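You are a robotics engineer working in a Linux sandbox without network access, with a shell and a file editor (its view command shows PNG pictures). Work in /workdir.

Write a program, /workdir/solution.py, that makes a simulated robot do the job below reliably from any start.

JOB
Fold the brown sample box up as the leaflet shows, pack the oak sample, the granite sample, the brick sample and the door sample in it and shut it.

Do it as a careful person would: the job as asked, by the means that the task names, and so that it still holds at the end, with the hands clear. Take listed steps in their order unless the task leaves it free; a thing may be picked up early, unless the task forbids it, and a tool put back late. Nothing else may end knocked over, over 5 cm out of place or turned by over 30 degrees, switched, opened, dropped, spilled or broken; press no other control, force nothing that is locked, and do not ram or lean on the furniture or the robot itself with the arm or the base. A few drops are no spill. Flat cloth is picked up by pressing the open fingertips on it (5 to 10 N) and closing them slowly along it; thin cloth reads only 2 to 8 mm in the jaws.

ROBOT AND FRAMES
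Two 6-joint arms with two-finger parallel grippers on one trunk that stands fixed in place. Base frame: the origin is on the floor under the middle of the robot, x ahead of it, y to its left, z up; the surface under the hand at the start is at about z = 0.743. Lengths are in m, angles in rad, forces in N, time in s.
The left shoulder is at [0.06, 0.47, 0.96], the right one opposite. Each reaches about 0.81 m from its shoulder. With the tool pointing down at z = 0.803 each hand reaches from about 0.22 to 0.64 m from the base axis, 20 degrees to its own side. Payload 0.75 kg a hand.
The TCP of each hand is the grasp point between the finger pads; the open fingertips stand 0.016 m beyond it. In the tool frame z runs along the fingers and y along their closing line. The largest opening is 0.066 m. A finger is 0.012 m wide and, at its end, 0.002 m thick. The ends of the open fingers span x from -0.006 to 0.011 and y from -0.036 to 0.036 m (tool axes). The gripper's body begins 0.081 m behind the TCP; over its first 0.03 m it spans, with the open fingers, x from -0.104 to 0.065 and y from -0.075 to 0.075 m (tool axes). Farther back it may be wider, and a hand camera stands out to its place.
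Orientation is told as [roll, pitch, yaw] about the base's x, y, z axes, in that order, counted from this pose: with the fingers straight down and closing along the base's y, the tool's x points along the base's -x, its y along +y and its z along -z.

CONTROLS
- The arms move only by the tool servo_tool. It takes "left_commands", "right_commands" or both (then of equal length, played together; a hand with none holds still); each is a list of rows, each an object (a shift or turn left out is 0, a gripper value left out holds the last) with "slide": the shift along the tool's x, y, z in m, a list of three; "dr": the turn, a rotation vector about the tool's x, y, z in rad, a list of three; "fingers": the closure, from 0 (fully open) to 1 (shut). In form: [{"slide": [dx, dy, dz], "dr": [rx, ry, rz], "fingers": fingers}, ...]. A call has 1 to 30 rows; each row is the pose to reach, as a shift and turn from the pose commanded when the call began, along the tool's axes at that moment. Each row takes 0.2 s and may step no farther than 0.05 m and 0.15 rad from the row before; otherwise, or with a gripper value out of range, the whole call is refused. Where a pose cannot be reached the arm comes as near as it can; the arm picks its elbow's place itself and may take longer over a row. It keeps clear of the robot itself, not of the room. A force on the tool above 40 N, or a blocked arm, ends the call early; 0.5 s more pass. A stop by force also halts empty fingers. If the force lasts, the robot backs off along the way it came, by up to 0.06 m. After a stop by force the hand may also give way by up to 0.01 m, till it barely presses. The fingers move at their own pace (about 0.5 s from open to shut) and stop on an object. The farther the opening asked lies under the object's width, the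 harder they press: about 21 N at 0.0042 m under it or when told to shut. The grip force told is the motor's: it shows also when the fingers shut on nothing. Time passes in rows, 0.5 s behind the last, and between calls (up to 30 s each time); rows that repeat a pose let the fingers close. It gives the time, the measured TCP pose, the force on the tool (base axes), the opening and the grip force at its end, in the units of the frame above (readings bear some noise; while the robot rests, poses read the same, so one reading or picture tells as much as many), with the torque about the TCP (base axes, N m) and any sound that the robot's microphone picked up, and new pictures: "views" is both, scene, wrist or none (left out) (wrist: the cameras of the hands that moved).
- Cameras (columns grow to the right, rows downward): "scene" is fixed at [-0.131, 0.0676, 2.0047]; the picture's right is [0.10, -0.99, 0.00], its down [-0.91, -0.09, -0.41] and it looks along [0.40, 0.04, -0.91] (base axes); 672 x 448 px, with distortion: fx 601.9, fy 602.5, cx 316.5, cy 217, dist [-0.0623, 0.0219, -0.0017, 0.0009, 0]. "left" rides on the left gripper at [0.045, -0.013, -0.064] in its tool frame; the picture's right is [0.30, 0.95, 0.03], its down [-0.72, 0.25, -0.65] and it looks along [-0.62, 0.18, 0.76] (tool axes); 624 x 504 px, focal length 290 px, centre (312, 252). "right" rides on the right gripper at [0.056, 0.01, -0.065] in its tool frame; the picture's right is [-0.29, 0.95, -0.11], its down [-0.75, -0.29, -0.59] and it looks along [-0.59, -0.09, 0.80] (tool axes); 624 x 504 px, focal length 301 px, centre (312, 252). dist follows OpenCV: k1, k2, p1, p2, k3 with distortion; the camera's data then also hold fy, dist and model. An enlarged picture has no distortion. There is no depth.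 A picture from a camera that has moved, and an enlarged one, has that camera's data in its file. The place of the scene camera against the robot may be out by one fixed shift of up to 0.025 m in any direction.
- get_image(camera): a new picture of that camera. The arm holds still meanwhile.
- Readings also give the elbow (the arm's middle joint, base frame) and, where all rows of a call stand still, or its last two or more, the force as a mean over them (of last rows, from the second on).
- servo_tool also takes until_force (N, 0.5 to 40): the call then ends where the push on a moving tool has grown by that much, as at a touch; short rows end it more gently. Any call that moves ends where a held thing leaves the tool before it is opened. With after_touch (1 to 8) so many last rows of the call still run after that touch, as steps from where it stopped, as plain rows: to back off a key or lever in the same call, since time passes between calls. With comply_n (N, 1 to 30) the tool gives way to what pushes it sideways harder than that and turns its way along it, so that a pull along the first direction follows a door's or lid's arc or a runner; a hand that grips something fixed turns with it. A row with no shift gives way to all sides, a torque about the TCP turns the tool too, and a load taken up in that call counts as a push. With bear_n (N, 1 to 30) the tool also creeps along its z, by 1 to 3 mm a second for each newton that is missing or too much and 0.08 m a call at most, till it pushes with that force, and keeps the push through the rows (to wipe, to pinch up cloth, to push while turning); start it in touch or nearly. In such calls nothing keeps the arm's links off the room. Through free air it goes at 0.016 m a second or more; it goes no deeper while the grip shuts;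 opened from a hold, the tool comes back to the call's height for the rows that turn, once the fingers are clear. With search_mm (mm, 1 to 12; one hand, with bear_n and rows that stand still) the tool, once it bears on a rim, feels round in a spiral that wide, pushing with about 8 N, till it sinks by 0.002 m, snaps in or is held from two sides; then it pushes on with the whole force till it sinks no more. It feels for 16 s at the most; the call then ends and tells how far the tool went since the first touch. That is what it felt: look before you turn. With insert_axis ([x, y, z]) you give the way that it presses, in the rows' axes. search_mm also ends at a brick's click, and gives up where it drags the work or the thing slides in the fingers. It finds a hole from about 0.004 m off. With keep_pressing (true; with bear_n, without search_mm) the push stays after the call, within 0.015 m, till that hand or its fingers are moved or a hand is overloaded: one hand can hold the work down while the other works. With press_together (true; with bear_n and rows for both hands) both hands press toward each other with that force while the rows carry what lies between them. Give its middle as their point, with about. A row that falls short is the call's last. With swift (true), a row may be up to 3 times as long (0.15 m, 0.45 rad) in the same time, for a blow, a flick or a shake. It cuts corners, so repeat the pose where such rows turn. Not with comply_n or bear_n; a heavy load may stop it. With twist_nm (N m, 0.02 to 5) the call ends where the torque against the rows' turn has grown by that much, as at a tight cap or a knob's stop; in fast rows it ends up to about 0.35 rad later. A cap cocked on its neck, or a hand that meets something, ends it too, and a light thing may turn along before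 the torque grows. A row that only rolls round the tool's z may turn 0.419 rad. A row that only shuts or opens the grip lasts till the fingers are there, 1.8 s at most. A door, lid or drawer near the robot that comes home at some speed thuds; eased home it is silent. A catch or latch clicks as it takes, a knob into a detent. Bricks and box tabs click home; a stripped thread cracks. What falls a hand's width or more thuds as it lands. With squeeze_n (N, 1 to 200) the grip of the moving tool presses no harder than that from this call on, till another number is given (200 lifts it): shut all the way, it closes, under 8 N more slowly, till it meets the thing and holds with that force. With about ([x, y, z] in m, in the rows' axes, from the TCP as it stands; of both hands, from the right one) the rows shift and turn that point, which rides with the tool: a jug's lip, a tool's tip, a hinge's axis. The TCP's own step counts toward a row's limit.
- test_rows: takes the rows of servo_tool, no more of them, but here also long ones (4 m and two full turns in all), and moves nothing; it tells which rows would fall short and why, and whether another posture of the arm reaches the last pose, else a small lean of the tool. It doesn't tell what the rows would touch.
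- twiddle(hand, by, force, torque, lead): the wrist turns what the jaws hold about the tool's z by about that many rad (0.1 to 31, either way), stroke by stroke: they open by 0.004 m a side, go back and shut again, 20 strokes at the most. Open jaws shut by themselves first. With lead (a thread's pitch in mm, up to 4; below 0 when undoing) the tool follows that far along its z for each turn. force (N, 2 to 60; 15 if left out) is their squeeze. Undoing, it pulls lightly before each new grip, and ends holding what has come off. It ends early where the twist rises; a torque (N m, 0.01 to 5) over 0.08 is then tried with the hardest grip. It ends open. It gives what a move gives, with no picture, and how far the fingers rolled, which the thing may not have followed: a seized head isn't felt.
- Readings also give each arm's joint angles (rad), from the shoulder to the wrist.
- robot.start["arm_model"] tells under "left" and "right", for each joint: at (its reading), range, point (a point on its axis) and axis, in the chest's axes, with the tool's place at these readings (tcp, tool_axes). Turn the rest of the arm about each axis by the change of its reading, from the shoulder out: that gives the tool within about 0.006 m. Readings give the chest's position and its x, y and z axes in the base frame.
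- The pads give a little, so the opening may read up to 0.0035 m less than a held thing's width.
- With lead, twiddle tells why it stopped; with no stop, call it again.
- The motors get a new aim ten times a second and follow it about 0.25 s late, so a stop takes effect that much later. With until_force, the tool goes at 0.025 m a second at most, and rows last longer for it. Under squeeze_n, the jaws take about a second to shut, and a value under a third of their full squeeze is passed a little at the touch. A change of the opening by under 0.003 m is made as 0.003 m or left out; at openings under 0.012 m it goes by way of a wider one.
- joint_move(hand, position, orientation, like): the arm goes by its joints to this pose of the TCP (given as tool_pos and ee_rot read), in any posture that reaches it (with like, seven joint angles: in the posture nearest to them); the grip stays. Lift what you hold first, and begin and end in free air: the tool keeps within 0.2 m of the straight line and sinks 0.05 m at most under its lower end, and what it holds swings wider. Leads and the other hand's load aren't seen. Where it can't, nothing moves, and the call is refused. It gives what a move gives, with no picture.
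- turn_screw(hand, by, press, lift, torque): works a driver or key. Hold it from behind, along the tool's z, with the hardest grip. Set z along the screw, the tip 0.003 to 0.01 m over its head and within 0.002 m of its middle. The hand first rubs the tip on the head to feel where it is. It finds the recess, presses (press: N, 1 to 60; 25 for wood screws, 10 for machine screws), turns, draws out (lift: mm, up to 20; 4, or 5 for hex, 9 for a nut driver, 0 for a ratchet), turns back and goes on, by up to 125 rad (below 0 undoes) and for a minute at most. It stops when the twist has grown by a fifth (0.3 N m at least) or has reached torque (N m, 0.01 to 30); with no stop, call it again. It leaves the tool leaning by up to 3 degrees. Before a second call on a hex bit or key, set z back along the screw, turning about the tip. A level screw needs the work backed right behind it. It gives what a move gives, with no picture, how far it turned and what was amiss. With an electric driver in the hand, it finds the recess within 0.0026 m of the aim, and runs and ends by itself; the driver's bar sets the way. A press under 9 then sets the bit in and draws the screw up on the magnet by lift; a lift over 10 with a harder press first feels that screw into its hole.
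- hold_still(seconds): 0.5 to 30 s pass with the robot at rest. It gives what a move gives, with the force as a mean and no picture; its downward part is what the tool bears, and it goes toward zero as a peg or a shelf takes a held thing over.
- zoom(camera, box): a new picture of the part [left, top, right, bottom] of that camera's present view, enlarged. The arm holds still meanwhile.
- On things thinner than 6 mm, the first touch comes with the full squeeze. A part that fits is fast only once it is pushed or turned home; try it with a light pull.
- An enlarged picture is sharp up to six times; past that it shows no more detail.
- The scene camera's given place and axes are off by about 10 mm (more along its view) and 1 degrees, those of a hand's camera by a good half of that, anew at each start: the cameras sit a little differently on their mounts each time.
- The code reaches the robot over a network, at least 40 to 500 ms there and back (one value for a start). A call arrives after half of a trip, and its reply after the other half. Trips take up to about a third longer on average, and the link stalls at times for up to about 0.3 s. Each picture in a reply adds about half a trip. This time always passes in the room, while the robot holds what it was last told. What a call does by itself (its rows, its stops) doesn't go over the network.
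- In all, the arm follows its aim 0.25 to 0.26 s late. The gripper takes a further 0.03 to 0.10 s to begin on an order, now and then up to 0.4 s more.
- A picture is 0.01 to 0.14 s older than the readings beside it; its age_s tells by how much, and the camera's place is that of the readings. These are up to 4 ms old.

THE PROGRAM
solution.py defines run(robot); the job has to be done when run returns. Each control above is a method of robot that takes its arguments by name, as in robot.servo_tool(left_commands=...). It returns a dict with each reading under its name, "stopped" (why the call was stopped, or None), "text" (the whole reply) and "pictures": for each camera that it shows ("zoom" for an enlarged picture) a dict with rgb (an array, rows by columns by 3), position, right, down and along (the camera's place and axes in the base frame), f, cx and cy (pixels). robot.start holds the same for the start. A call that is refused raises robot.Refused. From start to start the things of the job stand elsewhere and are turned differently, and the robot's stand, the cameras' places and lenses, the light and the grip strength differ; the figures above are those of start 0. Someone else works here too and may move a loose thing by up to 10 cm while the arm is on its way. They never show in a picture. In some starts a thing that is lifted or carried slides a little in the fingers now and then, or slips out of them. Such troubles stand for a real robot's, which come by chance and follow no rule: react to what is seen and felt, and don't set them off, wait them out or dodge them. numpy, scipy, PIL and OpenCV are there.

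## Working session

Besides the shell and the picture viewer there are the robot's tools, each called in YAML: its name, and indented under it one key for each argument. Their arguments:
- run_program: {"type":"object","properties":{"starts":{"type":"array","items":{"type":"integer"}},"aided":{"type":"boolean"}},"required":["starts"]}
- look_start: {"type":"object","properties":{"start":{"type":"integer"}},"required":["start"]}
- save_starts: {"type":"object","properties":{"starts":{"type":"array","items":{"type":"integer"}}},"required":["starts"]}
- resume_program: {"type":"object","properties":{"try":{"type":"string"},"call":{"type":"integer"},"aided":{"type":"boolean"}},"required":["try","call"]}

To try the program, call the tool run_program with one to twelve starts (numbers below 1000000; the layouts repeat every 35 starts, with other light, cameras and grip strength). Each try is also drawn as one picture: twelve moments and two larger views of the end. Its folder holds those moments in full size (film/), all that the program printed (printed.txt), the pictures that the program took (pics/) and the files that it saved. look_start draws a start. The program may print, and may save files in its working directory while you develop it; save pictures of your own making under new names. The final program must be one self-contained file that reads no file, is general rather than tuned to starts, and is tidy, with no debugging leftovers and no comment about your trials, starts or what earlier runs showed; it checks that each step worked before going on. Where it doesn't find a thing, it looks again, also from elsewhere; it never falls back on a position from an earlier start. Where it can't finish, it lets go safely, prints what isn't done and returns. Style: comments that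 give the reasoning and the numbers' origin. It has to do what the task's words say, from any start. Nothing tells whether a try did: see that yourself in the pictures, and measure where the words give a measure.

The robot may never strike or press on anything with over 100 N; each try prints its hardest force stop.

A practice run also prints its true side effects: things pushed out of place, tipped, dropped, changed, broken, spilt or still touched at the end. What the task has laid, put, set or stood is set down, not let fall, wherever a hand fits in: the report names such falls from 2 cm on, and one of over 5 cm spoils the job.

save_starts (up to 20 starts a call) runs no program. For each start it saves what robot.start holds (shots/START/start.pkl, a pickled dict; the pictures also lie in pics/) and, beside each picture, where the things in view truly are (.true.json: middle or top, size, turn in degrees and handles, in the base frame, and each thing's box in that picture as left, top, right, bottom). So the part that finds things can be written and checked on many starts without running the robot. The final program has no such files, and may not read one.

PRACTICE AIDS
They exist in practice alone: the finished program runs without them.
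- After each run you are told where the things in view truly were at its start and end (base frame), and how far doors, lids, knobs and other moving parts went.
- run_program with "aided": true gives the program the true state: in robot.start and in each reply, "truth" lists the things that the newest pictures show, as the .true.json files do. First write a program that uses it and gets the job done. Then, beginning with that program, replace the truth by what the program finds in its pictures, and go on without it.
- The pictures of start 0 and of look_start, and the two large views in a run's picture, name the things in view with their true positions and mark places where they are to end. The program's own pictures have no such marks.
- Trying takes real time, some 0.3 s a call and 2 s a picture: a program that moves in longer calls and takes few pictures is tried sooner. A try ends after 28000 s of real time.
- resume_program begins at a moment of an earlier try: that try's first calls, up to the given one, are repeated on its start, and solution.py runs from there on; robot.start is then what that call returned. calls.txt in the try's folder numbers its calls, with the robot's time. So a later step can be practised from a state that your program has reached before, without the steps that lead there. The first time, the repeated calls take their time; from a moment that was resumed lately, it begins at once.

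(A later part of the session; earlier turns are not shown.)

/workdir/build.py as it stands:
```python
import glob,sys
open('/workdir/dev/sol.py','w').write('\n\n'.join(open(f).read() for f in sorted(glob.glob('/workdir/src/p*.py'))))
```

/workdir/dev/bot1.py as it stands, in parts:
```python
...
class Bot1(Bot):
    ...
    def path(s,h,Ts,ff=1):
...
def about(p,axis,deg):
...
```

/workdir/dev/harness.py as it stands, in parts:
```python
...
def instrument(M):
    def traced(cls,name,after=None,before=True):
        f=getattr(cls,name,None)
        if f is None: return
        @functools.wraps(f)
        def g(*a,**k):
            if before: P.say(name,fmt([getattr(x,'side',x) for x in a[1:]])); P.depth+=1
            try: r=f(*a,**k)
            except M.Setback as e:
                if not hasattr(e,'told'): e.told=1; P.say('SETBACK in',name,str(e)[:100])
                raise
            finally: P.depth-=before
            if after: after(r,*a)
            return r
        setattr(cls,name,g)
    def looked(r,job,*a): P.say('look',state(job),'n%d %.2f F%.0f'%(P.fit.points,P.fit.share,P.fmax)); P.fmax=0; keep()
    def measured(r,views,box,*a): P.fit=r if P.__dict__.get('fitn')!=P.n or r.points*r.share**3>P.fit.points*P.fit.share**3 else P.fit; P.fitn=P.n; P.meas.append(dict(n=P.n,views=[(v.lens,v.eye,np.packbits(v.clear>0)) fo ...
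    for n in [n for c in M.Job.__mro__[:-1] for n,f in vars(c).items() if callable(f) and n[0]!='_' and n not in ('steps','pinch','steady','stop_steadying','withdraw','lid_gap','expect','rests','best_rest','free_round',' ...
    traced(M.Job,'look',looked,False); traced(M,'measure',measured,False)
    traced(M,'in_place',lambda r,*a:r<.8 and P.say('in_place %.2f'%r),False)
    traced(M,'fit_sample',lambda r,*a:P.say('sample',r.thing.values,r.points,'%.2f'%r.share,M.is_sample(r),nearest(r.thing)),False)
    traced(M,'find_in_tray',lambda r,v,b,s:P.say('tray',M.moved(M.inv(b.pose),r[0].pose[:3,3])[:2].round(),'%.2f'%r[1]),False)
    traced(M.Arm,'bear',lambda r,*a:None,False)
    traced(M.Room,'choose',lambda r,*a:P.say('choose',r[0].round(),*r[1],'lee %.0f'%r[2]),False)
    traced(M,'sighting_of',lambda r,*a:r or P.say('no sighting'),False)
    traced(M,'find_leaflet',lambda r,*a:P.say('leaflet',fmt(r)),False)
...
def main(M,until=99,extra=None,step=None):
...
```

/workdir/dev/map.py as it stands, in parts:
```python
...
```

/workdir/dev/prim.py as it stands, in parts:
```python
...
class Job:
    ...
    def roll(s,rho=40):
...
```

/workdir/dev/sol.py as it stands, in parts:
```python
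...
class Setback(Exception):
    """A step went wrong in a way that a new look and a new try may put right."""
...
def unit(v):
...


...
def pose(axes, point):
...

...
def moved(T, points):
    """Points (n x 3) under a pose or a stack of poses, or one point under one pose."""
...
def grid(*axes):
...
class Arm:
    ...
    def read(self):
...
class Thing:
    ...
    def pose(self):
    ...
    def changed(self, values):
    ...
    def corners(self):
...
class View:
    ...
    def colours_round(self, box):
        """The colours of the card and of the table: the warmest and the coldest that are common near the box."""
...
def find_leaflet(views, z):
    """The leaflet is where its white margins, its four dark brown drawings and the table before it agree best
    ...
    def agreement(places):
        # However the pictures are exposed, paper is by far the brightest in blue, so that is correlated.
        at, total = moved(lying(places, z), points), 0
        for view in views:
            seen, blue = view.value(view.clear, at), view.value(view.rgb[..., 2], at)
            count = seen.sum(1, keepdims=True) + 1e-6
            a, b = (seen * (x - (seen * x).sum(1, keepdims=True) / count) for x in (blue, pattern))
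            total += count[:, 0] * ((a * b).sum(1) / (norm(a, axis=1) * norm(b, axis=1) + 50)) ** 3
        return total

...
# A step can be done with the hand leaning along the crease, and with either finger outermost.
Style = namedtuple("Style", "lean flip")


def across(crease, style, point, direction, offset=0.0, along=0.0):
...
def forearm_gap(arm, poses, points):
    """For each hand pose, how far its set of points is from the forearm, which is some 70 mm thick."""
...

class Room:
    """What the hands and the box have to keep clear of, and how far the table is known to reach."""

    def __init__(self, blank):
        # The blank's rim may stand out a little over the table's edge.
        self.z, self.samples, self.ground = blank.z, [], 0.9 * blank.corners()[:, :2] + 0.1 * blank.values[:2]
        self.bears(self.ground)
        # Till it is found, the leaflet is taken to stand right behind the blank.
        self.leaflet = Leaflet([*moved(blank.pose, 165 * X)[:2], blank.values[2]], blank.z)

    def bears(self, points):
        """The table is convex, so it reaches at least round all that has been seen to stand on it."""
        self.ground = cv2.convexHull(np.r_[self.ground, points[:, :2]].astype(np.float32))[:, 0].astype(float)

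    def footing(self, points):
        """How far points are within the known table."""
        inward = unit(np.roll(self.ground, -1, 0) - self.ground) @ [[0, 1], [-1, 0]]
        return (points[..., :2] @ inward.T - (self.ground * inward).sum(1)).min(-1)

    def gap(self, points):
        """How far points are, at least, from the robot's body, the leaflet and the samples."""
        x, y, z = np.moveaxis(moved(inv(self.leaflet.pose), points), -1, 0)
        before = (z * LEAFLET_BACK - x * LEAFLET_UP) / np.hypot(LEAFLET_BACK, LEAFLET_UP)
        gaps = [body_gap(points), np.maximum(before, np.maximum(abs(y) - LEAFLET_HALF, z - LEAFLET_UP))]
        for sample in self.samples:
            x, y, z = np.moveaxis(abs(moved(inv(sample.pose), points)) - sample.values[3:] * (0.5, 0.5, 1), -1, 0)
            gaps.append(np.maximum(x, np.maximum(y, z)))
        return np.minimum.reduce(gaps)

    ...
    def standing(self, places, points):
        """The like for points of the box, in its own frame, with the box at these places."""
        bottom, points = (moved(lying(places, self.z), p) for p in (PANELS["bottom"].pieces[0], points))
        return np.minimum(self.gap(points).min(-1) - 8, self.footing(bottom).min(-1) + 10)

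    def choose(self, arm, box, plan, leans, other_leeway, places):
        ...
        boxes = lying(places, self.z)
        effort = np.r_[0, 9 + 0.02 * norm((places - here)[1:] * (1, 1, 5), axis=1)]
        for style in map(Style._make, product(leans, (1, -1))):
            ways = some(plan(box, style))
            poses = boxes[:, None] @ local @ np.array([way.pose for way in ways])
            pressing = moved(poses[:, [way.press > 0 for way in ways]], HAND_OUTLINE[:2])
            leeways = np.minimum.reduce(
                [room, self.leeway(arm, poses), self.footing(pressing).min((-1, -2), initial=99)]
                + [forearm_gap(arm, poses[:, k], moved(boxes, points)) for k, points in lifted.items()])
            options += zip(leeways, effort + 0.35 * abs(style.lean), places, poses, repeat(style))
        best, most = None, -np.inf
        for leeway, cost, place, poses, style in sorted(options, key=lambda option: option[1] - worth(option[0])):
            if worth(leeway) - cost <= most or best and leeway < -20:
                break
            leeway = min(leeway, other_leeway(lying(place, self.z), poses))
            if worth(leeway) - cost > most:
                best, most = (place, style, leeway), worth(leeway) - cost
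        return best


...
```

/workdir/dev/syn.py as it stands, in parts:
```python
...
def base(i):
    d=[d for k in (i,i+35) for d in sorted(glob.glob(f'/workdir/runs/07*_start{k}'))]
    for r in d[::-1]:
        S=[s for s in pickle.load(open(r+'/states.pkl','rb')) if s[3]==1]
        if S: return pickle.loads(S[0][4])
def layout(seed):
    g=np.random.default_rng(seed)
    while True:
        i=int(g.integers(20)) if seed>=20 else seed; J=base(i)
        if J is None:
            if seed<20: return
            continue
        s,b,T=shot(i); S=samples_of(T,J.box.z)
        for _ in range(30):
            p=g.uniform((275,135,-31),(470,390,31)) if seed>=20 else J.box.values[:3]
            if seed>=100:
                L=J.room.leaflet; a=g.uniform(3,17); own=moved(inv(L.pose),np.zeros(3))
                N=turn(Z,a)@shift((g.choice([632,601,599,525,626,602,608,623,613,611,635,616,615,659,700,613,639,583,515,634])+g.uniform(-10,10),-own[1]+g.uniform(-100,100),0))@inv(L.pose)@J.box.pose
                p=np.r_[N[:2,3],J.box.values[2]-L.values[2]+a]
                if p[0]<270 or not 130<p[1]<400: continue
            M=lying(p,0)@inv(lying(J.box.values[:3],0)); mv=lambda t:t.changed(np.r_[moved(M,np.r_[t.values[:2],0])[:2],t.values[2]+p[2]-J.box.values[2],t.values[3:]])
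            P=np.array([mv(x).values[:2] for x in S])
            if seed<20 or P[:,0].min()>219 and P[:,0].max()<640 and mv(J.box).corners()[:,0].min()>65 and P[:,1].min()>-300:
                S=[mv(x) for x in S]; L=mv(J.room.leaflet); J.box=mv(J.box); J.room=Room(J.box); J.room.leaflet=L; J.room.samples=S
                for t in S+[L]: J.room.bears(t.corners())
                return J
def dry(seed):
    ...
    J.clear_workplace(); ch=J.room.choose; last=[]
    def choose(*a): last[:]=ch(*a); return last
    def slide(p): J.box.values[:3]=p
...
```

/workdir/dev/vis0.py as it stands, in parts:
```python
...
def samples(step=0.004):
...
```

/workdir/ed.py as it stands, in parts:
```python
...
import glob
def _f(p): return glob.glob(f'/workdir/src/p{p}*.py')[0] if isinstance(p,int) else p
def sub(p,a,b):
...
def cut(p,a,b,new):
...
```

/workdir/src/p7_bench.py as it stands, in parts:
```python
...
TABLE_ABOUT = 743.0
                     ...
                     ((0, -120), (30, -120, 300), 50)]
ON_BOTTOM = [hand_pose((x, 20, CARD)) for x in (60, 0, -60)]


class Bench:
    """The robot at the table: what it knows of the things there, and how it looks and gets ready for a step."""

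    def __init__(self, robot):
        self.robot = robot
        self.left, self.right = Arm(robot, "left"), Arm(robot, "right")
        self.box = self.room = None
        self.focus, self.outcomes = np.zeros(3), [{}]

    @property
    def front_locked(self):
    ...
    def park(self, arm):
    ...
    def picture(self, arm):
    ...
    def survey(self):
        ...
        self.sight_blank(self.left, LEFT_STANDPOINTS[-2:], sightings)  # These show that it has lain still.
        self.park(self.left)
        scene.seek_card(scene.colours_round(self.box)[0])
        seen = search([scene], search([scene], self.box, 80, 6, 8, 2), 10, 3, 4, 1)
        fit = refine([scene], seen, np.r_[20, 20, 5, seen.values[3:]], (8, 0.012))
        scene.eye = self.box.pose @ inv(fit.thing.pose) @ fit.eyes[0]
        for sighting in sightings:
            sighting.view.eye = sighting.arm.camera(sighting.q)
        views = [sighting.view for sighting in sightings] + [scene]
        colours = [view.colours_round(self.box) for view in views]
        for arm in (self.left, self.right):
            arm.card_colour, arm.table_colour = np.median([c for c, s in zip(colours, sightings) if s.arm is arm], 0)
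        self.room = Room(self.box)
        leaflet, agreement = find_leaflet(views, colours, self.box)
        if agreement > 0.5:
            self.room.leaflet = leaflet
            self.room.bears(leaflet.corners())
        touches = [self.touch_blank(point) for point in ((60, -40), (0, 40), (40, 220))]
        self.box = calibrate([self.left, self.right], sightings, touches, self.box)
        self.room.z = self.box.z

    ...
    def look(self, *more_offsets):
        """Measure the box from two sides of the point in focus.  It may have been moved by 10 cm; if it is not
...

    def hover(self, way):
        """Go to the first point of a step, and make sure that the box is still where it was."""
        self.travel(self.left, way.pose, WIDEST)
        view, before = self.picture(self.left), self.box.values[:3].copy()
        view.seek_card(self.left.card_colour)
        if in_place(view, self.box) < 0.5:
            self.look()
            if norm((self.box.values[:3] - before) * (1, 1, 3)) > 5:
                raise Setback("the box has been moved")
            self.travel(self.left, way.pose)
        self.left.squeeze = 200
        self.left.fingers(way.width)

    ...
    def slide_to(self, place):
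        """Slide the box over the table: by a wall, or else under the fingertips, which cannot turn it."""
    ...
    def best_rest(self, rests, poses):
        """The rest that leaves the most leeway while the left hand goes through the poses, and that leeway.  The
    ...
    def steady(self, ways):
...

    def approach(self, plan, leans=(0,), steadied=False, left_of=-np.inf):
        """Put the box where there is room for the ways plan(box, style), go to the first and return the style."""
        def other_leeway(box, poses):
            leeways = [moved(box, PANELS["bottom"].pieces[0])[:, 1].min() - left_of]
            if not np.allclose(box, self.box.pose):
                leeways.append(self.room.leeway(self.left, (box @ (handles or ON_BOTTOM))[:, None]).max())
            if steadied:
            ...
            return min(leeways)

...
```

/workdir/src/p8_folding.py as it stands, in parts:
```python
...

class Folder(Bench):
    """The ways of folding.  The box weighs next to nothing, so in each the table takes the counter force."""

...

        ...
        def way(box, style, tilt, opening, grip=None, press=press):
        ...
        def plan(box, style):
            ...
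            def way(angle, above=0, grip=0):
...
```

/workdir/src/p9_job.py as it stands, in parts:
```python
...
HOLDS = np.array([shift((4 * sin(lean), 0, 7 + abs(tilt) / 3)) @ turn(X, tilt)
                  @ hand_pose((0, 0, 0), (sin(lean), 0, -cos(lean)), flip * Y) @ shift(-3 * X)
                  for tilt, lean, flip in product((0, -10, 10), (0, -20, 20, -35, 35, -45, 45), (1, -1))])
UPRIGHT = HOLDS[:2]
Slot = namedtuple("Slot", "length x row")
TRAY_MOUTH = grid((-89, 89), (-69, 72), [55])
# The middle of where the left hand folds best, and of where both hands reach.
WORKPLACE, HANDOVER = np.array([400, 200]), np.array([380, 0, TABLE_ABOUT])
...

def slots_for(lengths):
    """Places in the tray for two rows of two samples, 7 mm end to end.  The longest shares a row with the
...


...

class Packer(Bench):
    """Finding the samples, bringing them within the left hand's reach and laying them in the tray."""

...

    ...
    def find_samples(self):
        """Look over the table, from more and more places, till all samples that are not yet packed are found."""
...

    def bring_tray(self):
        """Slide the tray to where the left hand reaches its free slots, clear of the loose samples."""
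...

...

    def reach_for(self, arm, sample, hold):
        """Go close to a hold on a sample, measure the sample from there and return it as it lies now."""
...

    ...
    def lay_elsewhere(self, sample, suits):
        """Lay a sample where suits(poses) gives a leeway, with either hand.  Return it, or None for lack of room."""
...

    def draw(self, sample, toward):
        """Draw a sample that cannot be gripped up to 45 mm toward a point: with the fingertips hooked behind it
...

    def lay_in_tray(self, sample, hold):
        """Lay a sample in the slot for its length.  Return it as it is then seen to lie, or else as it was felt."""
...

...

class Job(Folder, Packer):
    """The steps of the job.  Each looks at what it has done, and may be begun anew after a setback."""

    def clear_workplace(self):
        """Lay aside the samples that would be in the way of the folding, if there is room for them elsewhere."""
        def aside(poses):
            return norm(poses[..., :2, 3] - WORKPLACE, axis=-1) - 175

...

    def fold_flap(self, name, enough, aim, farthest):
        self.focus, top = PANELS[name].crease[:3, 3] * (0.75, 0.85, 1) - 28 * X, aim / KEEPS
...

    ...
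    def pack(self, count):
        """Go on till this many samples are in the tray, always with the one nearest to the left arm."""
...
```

```bash
cd /workdir; cp -r src tmp/src_before_regroup; sed -i 's/if isinstance(p,int) else p/if len(str(p))==1 else p/' ed.py; cat > tmp/e.py <<'E'
from ed import *
import os
sub(5,'''        # However the pictures are exposed, paper is by far the brightest in blue, so that is correlated.
''','''        # However the pictures are exposed, paper is by far the brightest in blue, so that is correlated.  The
        # cube keeps a partial fit, one drawing to the side, from counting for much.
''')
cut(7,"        views = [sighting.view for sighting in sightings] + [scene]","            self.room.leaflet = leaflet",'''        for arm in (self.left, self.right):
            colours = [sighting.view.colours_round(self.box) for sighting in sightings if sighting.arm is arm]
            arm.card_colour, arm.table_colour = np.median(colours, 0)
        self.room = Room(self.box)
        leaflet, agreement = find_leaflet([sighting.view for sighting in sightings] + [scene], self.box.z)
        if agreement > 1:  # As much as one perfect picture.
''')
def take(p,a,b):
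    f=glob.glob(f'/workdir/src/p{p}*.py')[0]; s=open(f).read(); i=s.index(a); j=s.index(b,i+1) if b else len(s); open(f,'w').write(s[:i]+s[j:]); return s[i:j]
import glob
def head(t): return '# '+'-'*(113-len(t))+' '+t+'\n\n'
placing=take(7,"    def hover(",None); on_bottom=take(7,"ON_BOTTOM =","\n\nclass Bench")
s=open('src/p7_bench.py').read(); open('src/p7_bench.py','w').write(head('looking')+s.split('\n',2)[2].rstrip()+'\n')
job=take(9,"class Job(",None)
slot=take(9,"Slot = namedtuple","# The middle of where the left"); slots=take(9,"def slots_for(","class Packer")
bring=take(9,"    def bring_tray(","    def reach_for("); pack=take(9,"    def lay_in_tray(",None)
take(9,"# The middle of where the left","\n\ndef ")
s=open('src/p9_job.py').read(); os.remove('src/p9_job.py'); os.rename('src/p8_folding.py','src/pa_folding.py')
open('src/p8_samples.py','w').write(head('samples')+s.split('\n',2)[2].rstrip()+'\n')
open('src/p9_placing.py','w').write(head('getting ready for a step')+on_bottom+'''

class Placer(Carrier):
    """Putting the box where there is room for a step, and keeping it there."""

'''+placing)
open('src/pb_packing.py','w').write(head('packing')+slot.split('\n')[0]+'''
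HANDOVER = np.array([380, 0, TABLE_ABOUT])  # The middle of where both hands reach.


'''+slots+'''class Packer(Placer):
    """Bringing the samples within the left hand's reach and laying them in the tray."""

'''+bring+pack.rstrip()+'\n')
open('src/pc_job.py','w').write(head('the job')+'''WORKPLACE = np.array([400, 200])  # The middle of where the left hand folds best.


'''+job)
sub(8,"UPRIGHT = HOLDS[:2]\n","UPRIGHT = HOLDS[:2]\n"+slot.split('\n')[1]+'\n')
sub(8,'''class Packer(Bench):
    """Finding the samples, bringing them within the left hand's reach and laying them in the tray."""''','''class Carrier(Bench):
    """Finding the samples and moving them about."""''')
sub('a',"class Folder(Bench):","class Folder(Placer):")
sub(8,"    def draw(self, sample, toward):",'''    def clear(self, away, within, beyond):
        """Lay the samples that are within one distance of a region beyond another, as far as there is room for
        them.  The distance is told by away(points)."""
        self.find_samples()
        for sample in [sample for sample in self.room.samples if away(sample.pose[:3, 3]) < within]:
            self.room.samples.remove(sample)
            try:
                sample = self.lay_elsewhere(sample, lambda poses: away(poses[:, :3, 3]) - beyond) or sample
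            finally:
                self.room.samples.append(sample)
        self.park(self.right)

    def draw(self, sample, toward):''')
cut('c',"    def clear_workplace(self):","    def fold_flap(",'''    def clear_workplace(self):
        self.clear(lambda points: norm(points[..., :2] - WORKPLACE, axis=-1), 120, 175)

''')
cut(6,"    def bears(self, points):","    def gap(self",'''    def bears(self, points):
        """The table is convex, so it reaches at least round all that has been seen to stand on it."""
        self.ground = hull_of(np.r_[self.ground, points[:, :2]])

    def footing(self, points):
        return depth_in(self.ground, points)

''')
sub(6,"class Room:",'''def hull_of(points):
    return cv2.convexHull(points[:, :2].astype(np.float32))[:, 0].astype(float)


def depth_in(hull, points):
    """How far points are within a convex outline, seen from above."""
    inward = unit(np.roll(hull, -1, 0) - hull) @ [[0, 1], [-1, 0]]
    return (points[..., :2] @ inward.T - (hull * inward).sum(1)).min(-1)


def yielding(leeway):
    """Card gives way where it brushes against something, so the room that it lacks counts half."""
    return np.maximum(leeway, leeway / 2)


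class Room:''')
sub(6,"return np.minimum(self.gap(points).min(-1) - 8, self","return np.minimum(yielding(self.gap(points).min(-1) - 8), self")
sub(6,"+ [forearm_gap(arm, poses[:, k], moved(boxes, points)) for k, points in lifted.items()])","+ [yielding(forearm_gap(arm, poses[:, k], moved(boxes, points))) for k, points in lifted.items()])")
cut(9,"    def approach(self",None,'''    def choose(self, plan, leans, steadied, left_of, may_slide=True):
        """The best place of the box and the best style for a step, and their leeway."""
        def other_leeway(box, poses):
            leeways = [moved(box, PANELS["bottom"].pieces[0])[:, 1].min() - left_of]
            if not np.allclose(box, self.box.pose):
                leeways.append(self.room.leeway(self.left, (box @ (handles or ON_BOTTOM))[:, None]).max())
            if steadied:
                leeways.append(self.best_rest(box @ rests, poses)[1])
            return min(leeways)

        handles, rests = self.handles(), self.rests()
        best_of = partial(self.room.choose, self.left, self.box, plan, leans, other_leeway)
        if not may_slide:
            return best_of(np.empty((0, 3)))
        yaws, turns = (range(-48, 49, 8), range(-6, 7, 2)) if handles else (self.box.values[2:3], [0])
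        best = best_of(grid(range(290, 531, 15), range(100, 521, 20), yaws))
        return best if best.leeway > -2 else best_of(best.place + grid(range(-24, 25, 4), range(-40, 41, 8), turns))

    def make_room(self, plan, choose, leeway):
        """Lay aside the samples that keep a step from having clearly more than this leeway."""
        samples, self.room.samples = self.room.samples, []
        bare, self.room.samples = choose(), samples
        if bare.leeway > leeway + 3:
            box = self.box.changed(np.r_[bare.place, self.box.values[3:]])
            ways = plan(box, bare.style)
            points = np.concatenate([self.box.corners(), box.corners()] + [moved(way.pose, HAND_OUTLINE) for way in ways]
                                    + [way.box for way in ways if way.box is not None])
            needed = hull_of(points[points[:, 2] < box.z + 35])
            self.clear(lambda at: -depth_in(needed, at), 40, 50)

    def approach(self, plan, leans=(0,), steadied=False, left_of=-np.inf):
        """Put the box where there is room for the ways plan(box, style), go to the first and return the style."""
        choose = partial(self.choose, plan, leans, steadied, left_of)
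        for slides_left in (3, 2, 1, 0):
            place, style, leeway = choose(slides_left > 0)
            if leeway < -5 and slides_left == 3 and not self.slots:
                self.make_room(plan, choose, leeway)
                place, style, leeway = choose()
            if leeway < -10:
                break
            if norm((place - self.box.values[:3]) * (1, 1, 3)) <= max(0, leeway - 4 * slides_left) / 2:
                self.hover(plan(self.box, style)[0])
                if steadied:
                    self.steady(plan(self.box, style))
                return style
            self.slide_to(place)
            self.look()
        raise Setback("there is no room for this step")
''')
sub(6,'Style = namedtuple("Style", "lean flip")\n','Style = namedtuple("Style", "lean flip")\nChoice = namedtuple("Choice", "place style leeway")\n')
sub(6,"best, most = (place, style, leeway), worth","best, most = Choice(place, style, leeway), worth")
sub('dev/harness.py',"'handles','make_room',","'handles','choose',")
sub('dev/syn.py',"    while True:\n","    for _ in range(60):\n")
sub('dev/syn.py',"    for r in d[::-1]:\n","    for r in d[::-1]:\n        if r[-2:] in ('40','43'): continue\n")
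E
PYTHONPATH=. python3 tmp/e.py; grep -h "^# ---" src/p*.py | awk '{print length($0), $NF}' | tr '\n' ' '; export OMP_NUM_THREADS=1 OPENBLAS_NUM_THREADS=1; time timeout 570 ./py dev/syn.py 5,38,42,46,75,81,84,101,114,116
```

```text
111 geometry 111 arms 111 things 111 vision 111 planning 116 looking 116 samples 116 step 111 folding 116 packing 116 job multiprocessing.pool.RemoteTraceback: 
"""
Traceback (most recent call last):
  File "/workdir/dev/syn.py", line 65, in safe
    try: return dry(s)
                ~~~^^^
  File "/workdir/dev/syn.py", line 55, in dry
    for s in ('far','near'): flap(s+' side',88)
                             ~~~~^^^^^^^^^^^^^^
  File "/workdir/dev/syn.py", line 54, in flap
    def flap(n,a): do('pry_up',n,then={n:20}); do('bend',n,a/KEEPS,then={n:a,**{e:-9 for e in CREASES if PANELS[e].parent==n}})
                   ~~^^^^^^^^^^^^^^^^^^^^^^^^
  File "/workdir/dev/syn.py", line 48, in do
    try: getattr(J,m)(*args)
         ~~~~~~~~~~~~^^^^^^^
  File "/workdir/dev/sol.py", line 1551, in pry_up
    style = self.approach(plan, LEANS[:5])
  File "/workdir/dev/syn.py", line 43, in approach
    def approach(*a,**k): ap(*a,**k); raise Stop
                          ~~^^^^^^^^
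  File "/workdir/dev/sol.py", line 1501, in approach
    place, style, leeway = choose(slides_left > 0)
                           ~~~~~~^^^^^^^^^^^^^^^^^
  File "/workdir/dev/sol.py", line 1483, in choose
    return best if best.leeway > -2 else best_of(best.place + grid(range(-24, 25, 4), range(-40, 41, 8), turns))
                   ^^^^^^^^^^^
AttributeError: 'list' object has no attribute 'leeway'
"""

The above exception was the direct cause of the following exception:

Traceback (most recent call last):
  File "/workdir/dev/syn.py", line 68, in <module>
    for o in Pool(2).imap(safe,range(*map(int,sys.argv[1:3])) if len(sys.argv)==3 else map(int,sys.argv[1].split(','))):
             ~~~~~~~~~~~~^^^^^^^^^^^^^^^^^^^^^^^^^^^^^^^^^^^^^^^^^^^^^^^^^^^^^^^^^^^^^^^^^^^^^^^^^^^^^^^^^^^^^^^^^^^^^^
AttributeError: 'list' object has no attribute 'leeway'

real	0m0.681s
user	0m0.794s
sys	0m0.138s
```

```bash
cd /workdir; sed -i 's/def choose(\*a): last\[:\]=ch(\*a); return last/def choose(*a): last[:]=c=ch(*a); return c/' dev/syn.py dev/tipd.py; python3 - <<'E'
import glob,re
for f in glob.glob('/workdir/src/p*.py'):
    s=open(f).read(); open(f,'w').write(re.sub(r'^# -{10,} (.*)$',lambda m:'# '+'-'*(113-len(m[1]))+' '+m[1],s,flags=re.M))
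E
export OMP_NUM_THREADS=1 OPENBLAS_NUM_THREADS=1; time timeout 570 ./py dev/syn.py 5,38,42,46,75,81,84,101,114,116 2>&1 | tail -12
```

```text
38 [324. 319.   8.] T; tip_ -21!!
42 [361. 354.  12.] turnnfe -5; tip_ -4
46 [339. 199.  21.] tip_ -15!!
75 [305. 304.  11.] T; tip_ -40!!
81 [316. 368.   7.] T; pry_ns -3; bendns -4; turnnfe -2; T; tip_ -6
84 [319. 322.   9.] T; tip_ -20!!
101 [309. 237.   8.] pry_ns -5; bendns -5; tip_ -7
114 [287. 297.  -1.] pry_ns -5; bendns -5; T; T; tip_ -3
116 [295. 184.  -5.] T; T; tip_ -13!!
real	5m36.612s
user	9m53.200s
sys	1m5.435s
```

```bash
cd /workdir; python3 build.py; cp solution.py tmp/stub.py; cat > solution.py <<'E'
import sys; sys.path.insert(0,'/workdir/dev')
import sol, harness
_a=sol.Placer.approach; used=[]
def approach(s,plan,leans=(0,),**k):
    if tuple(leans)==(0,16) and not used and s.room.leaflet.values[2]<14.5: used.append(1); leans=(16,)
    return _a(s,plan,leans,**k)
sol.Placer.approach=approach
run=harness.main(sol)
E
```

```text
(no output)
```

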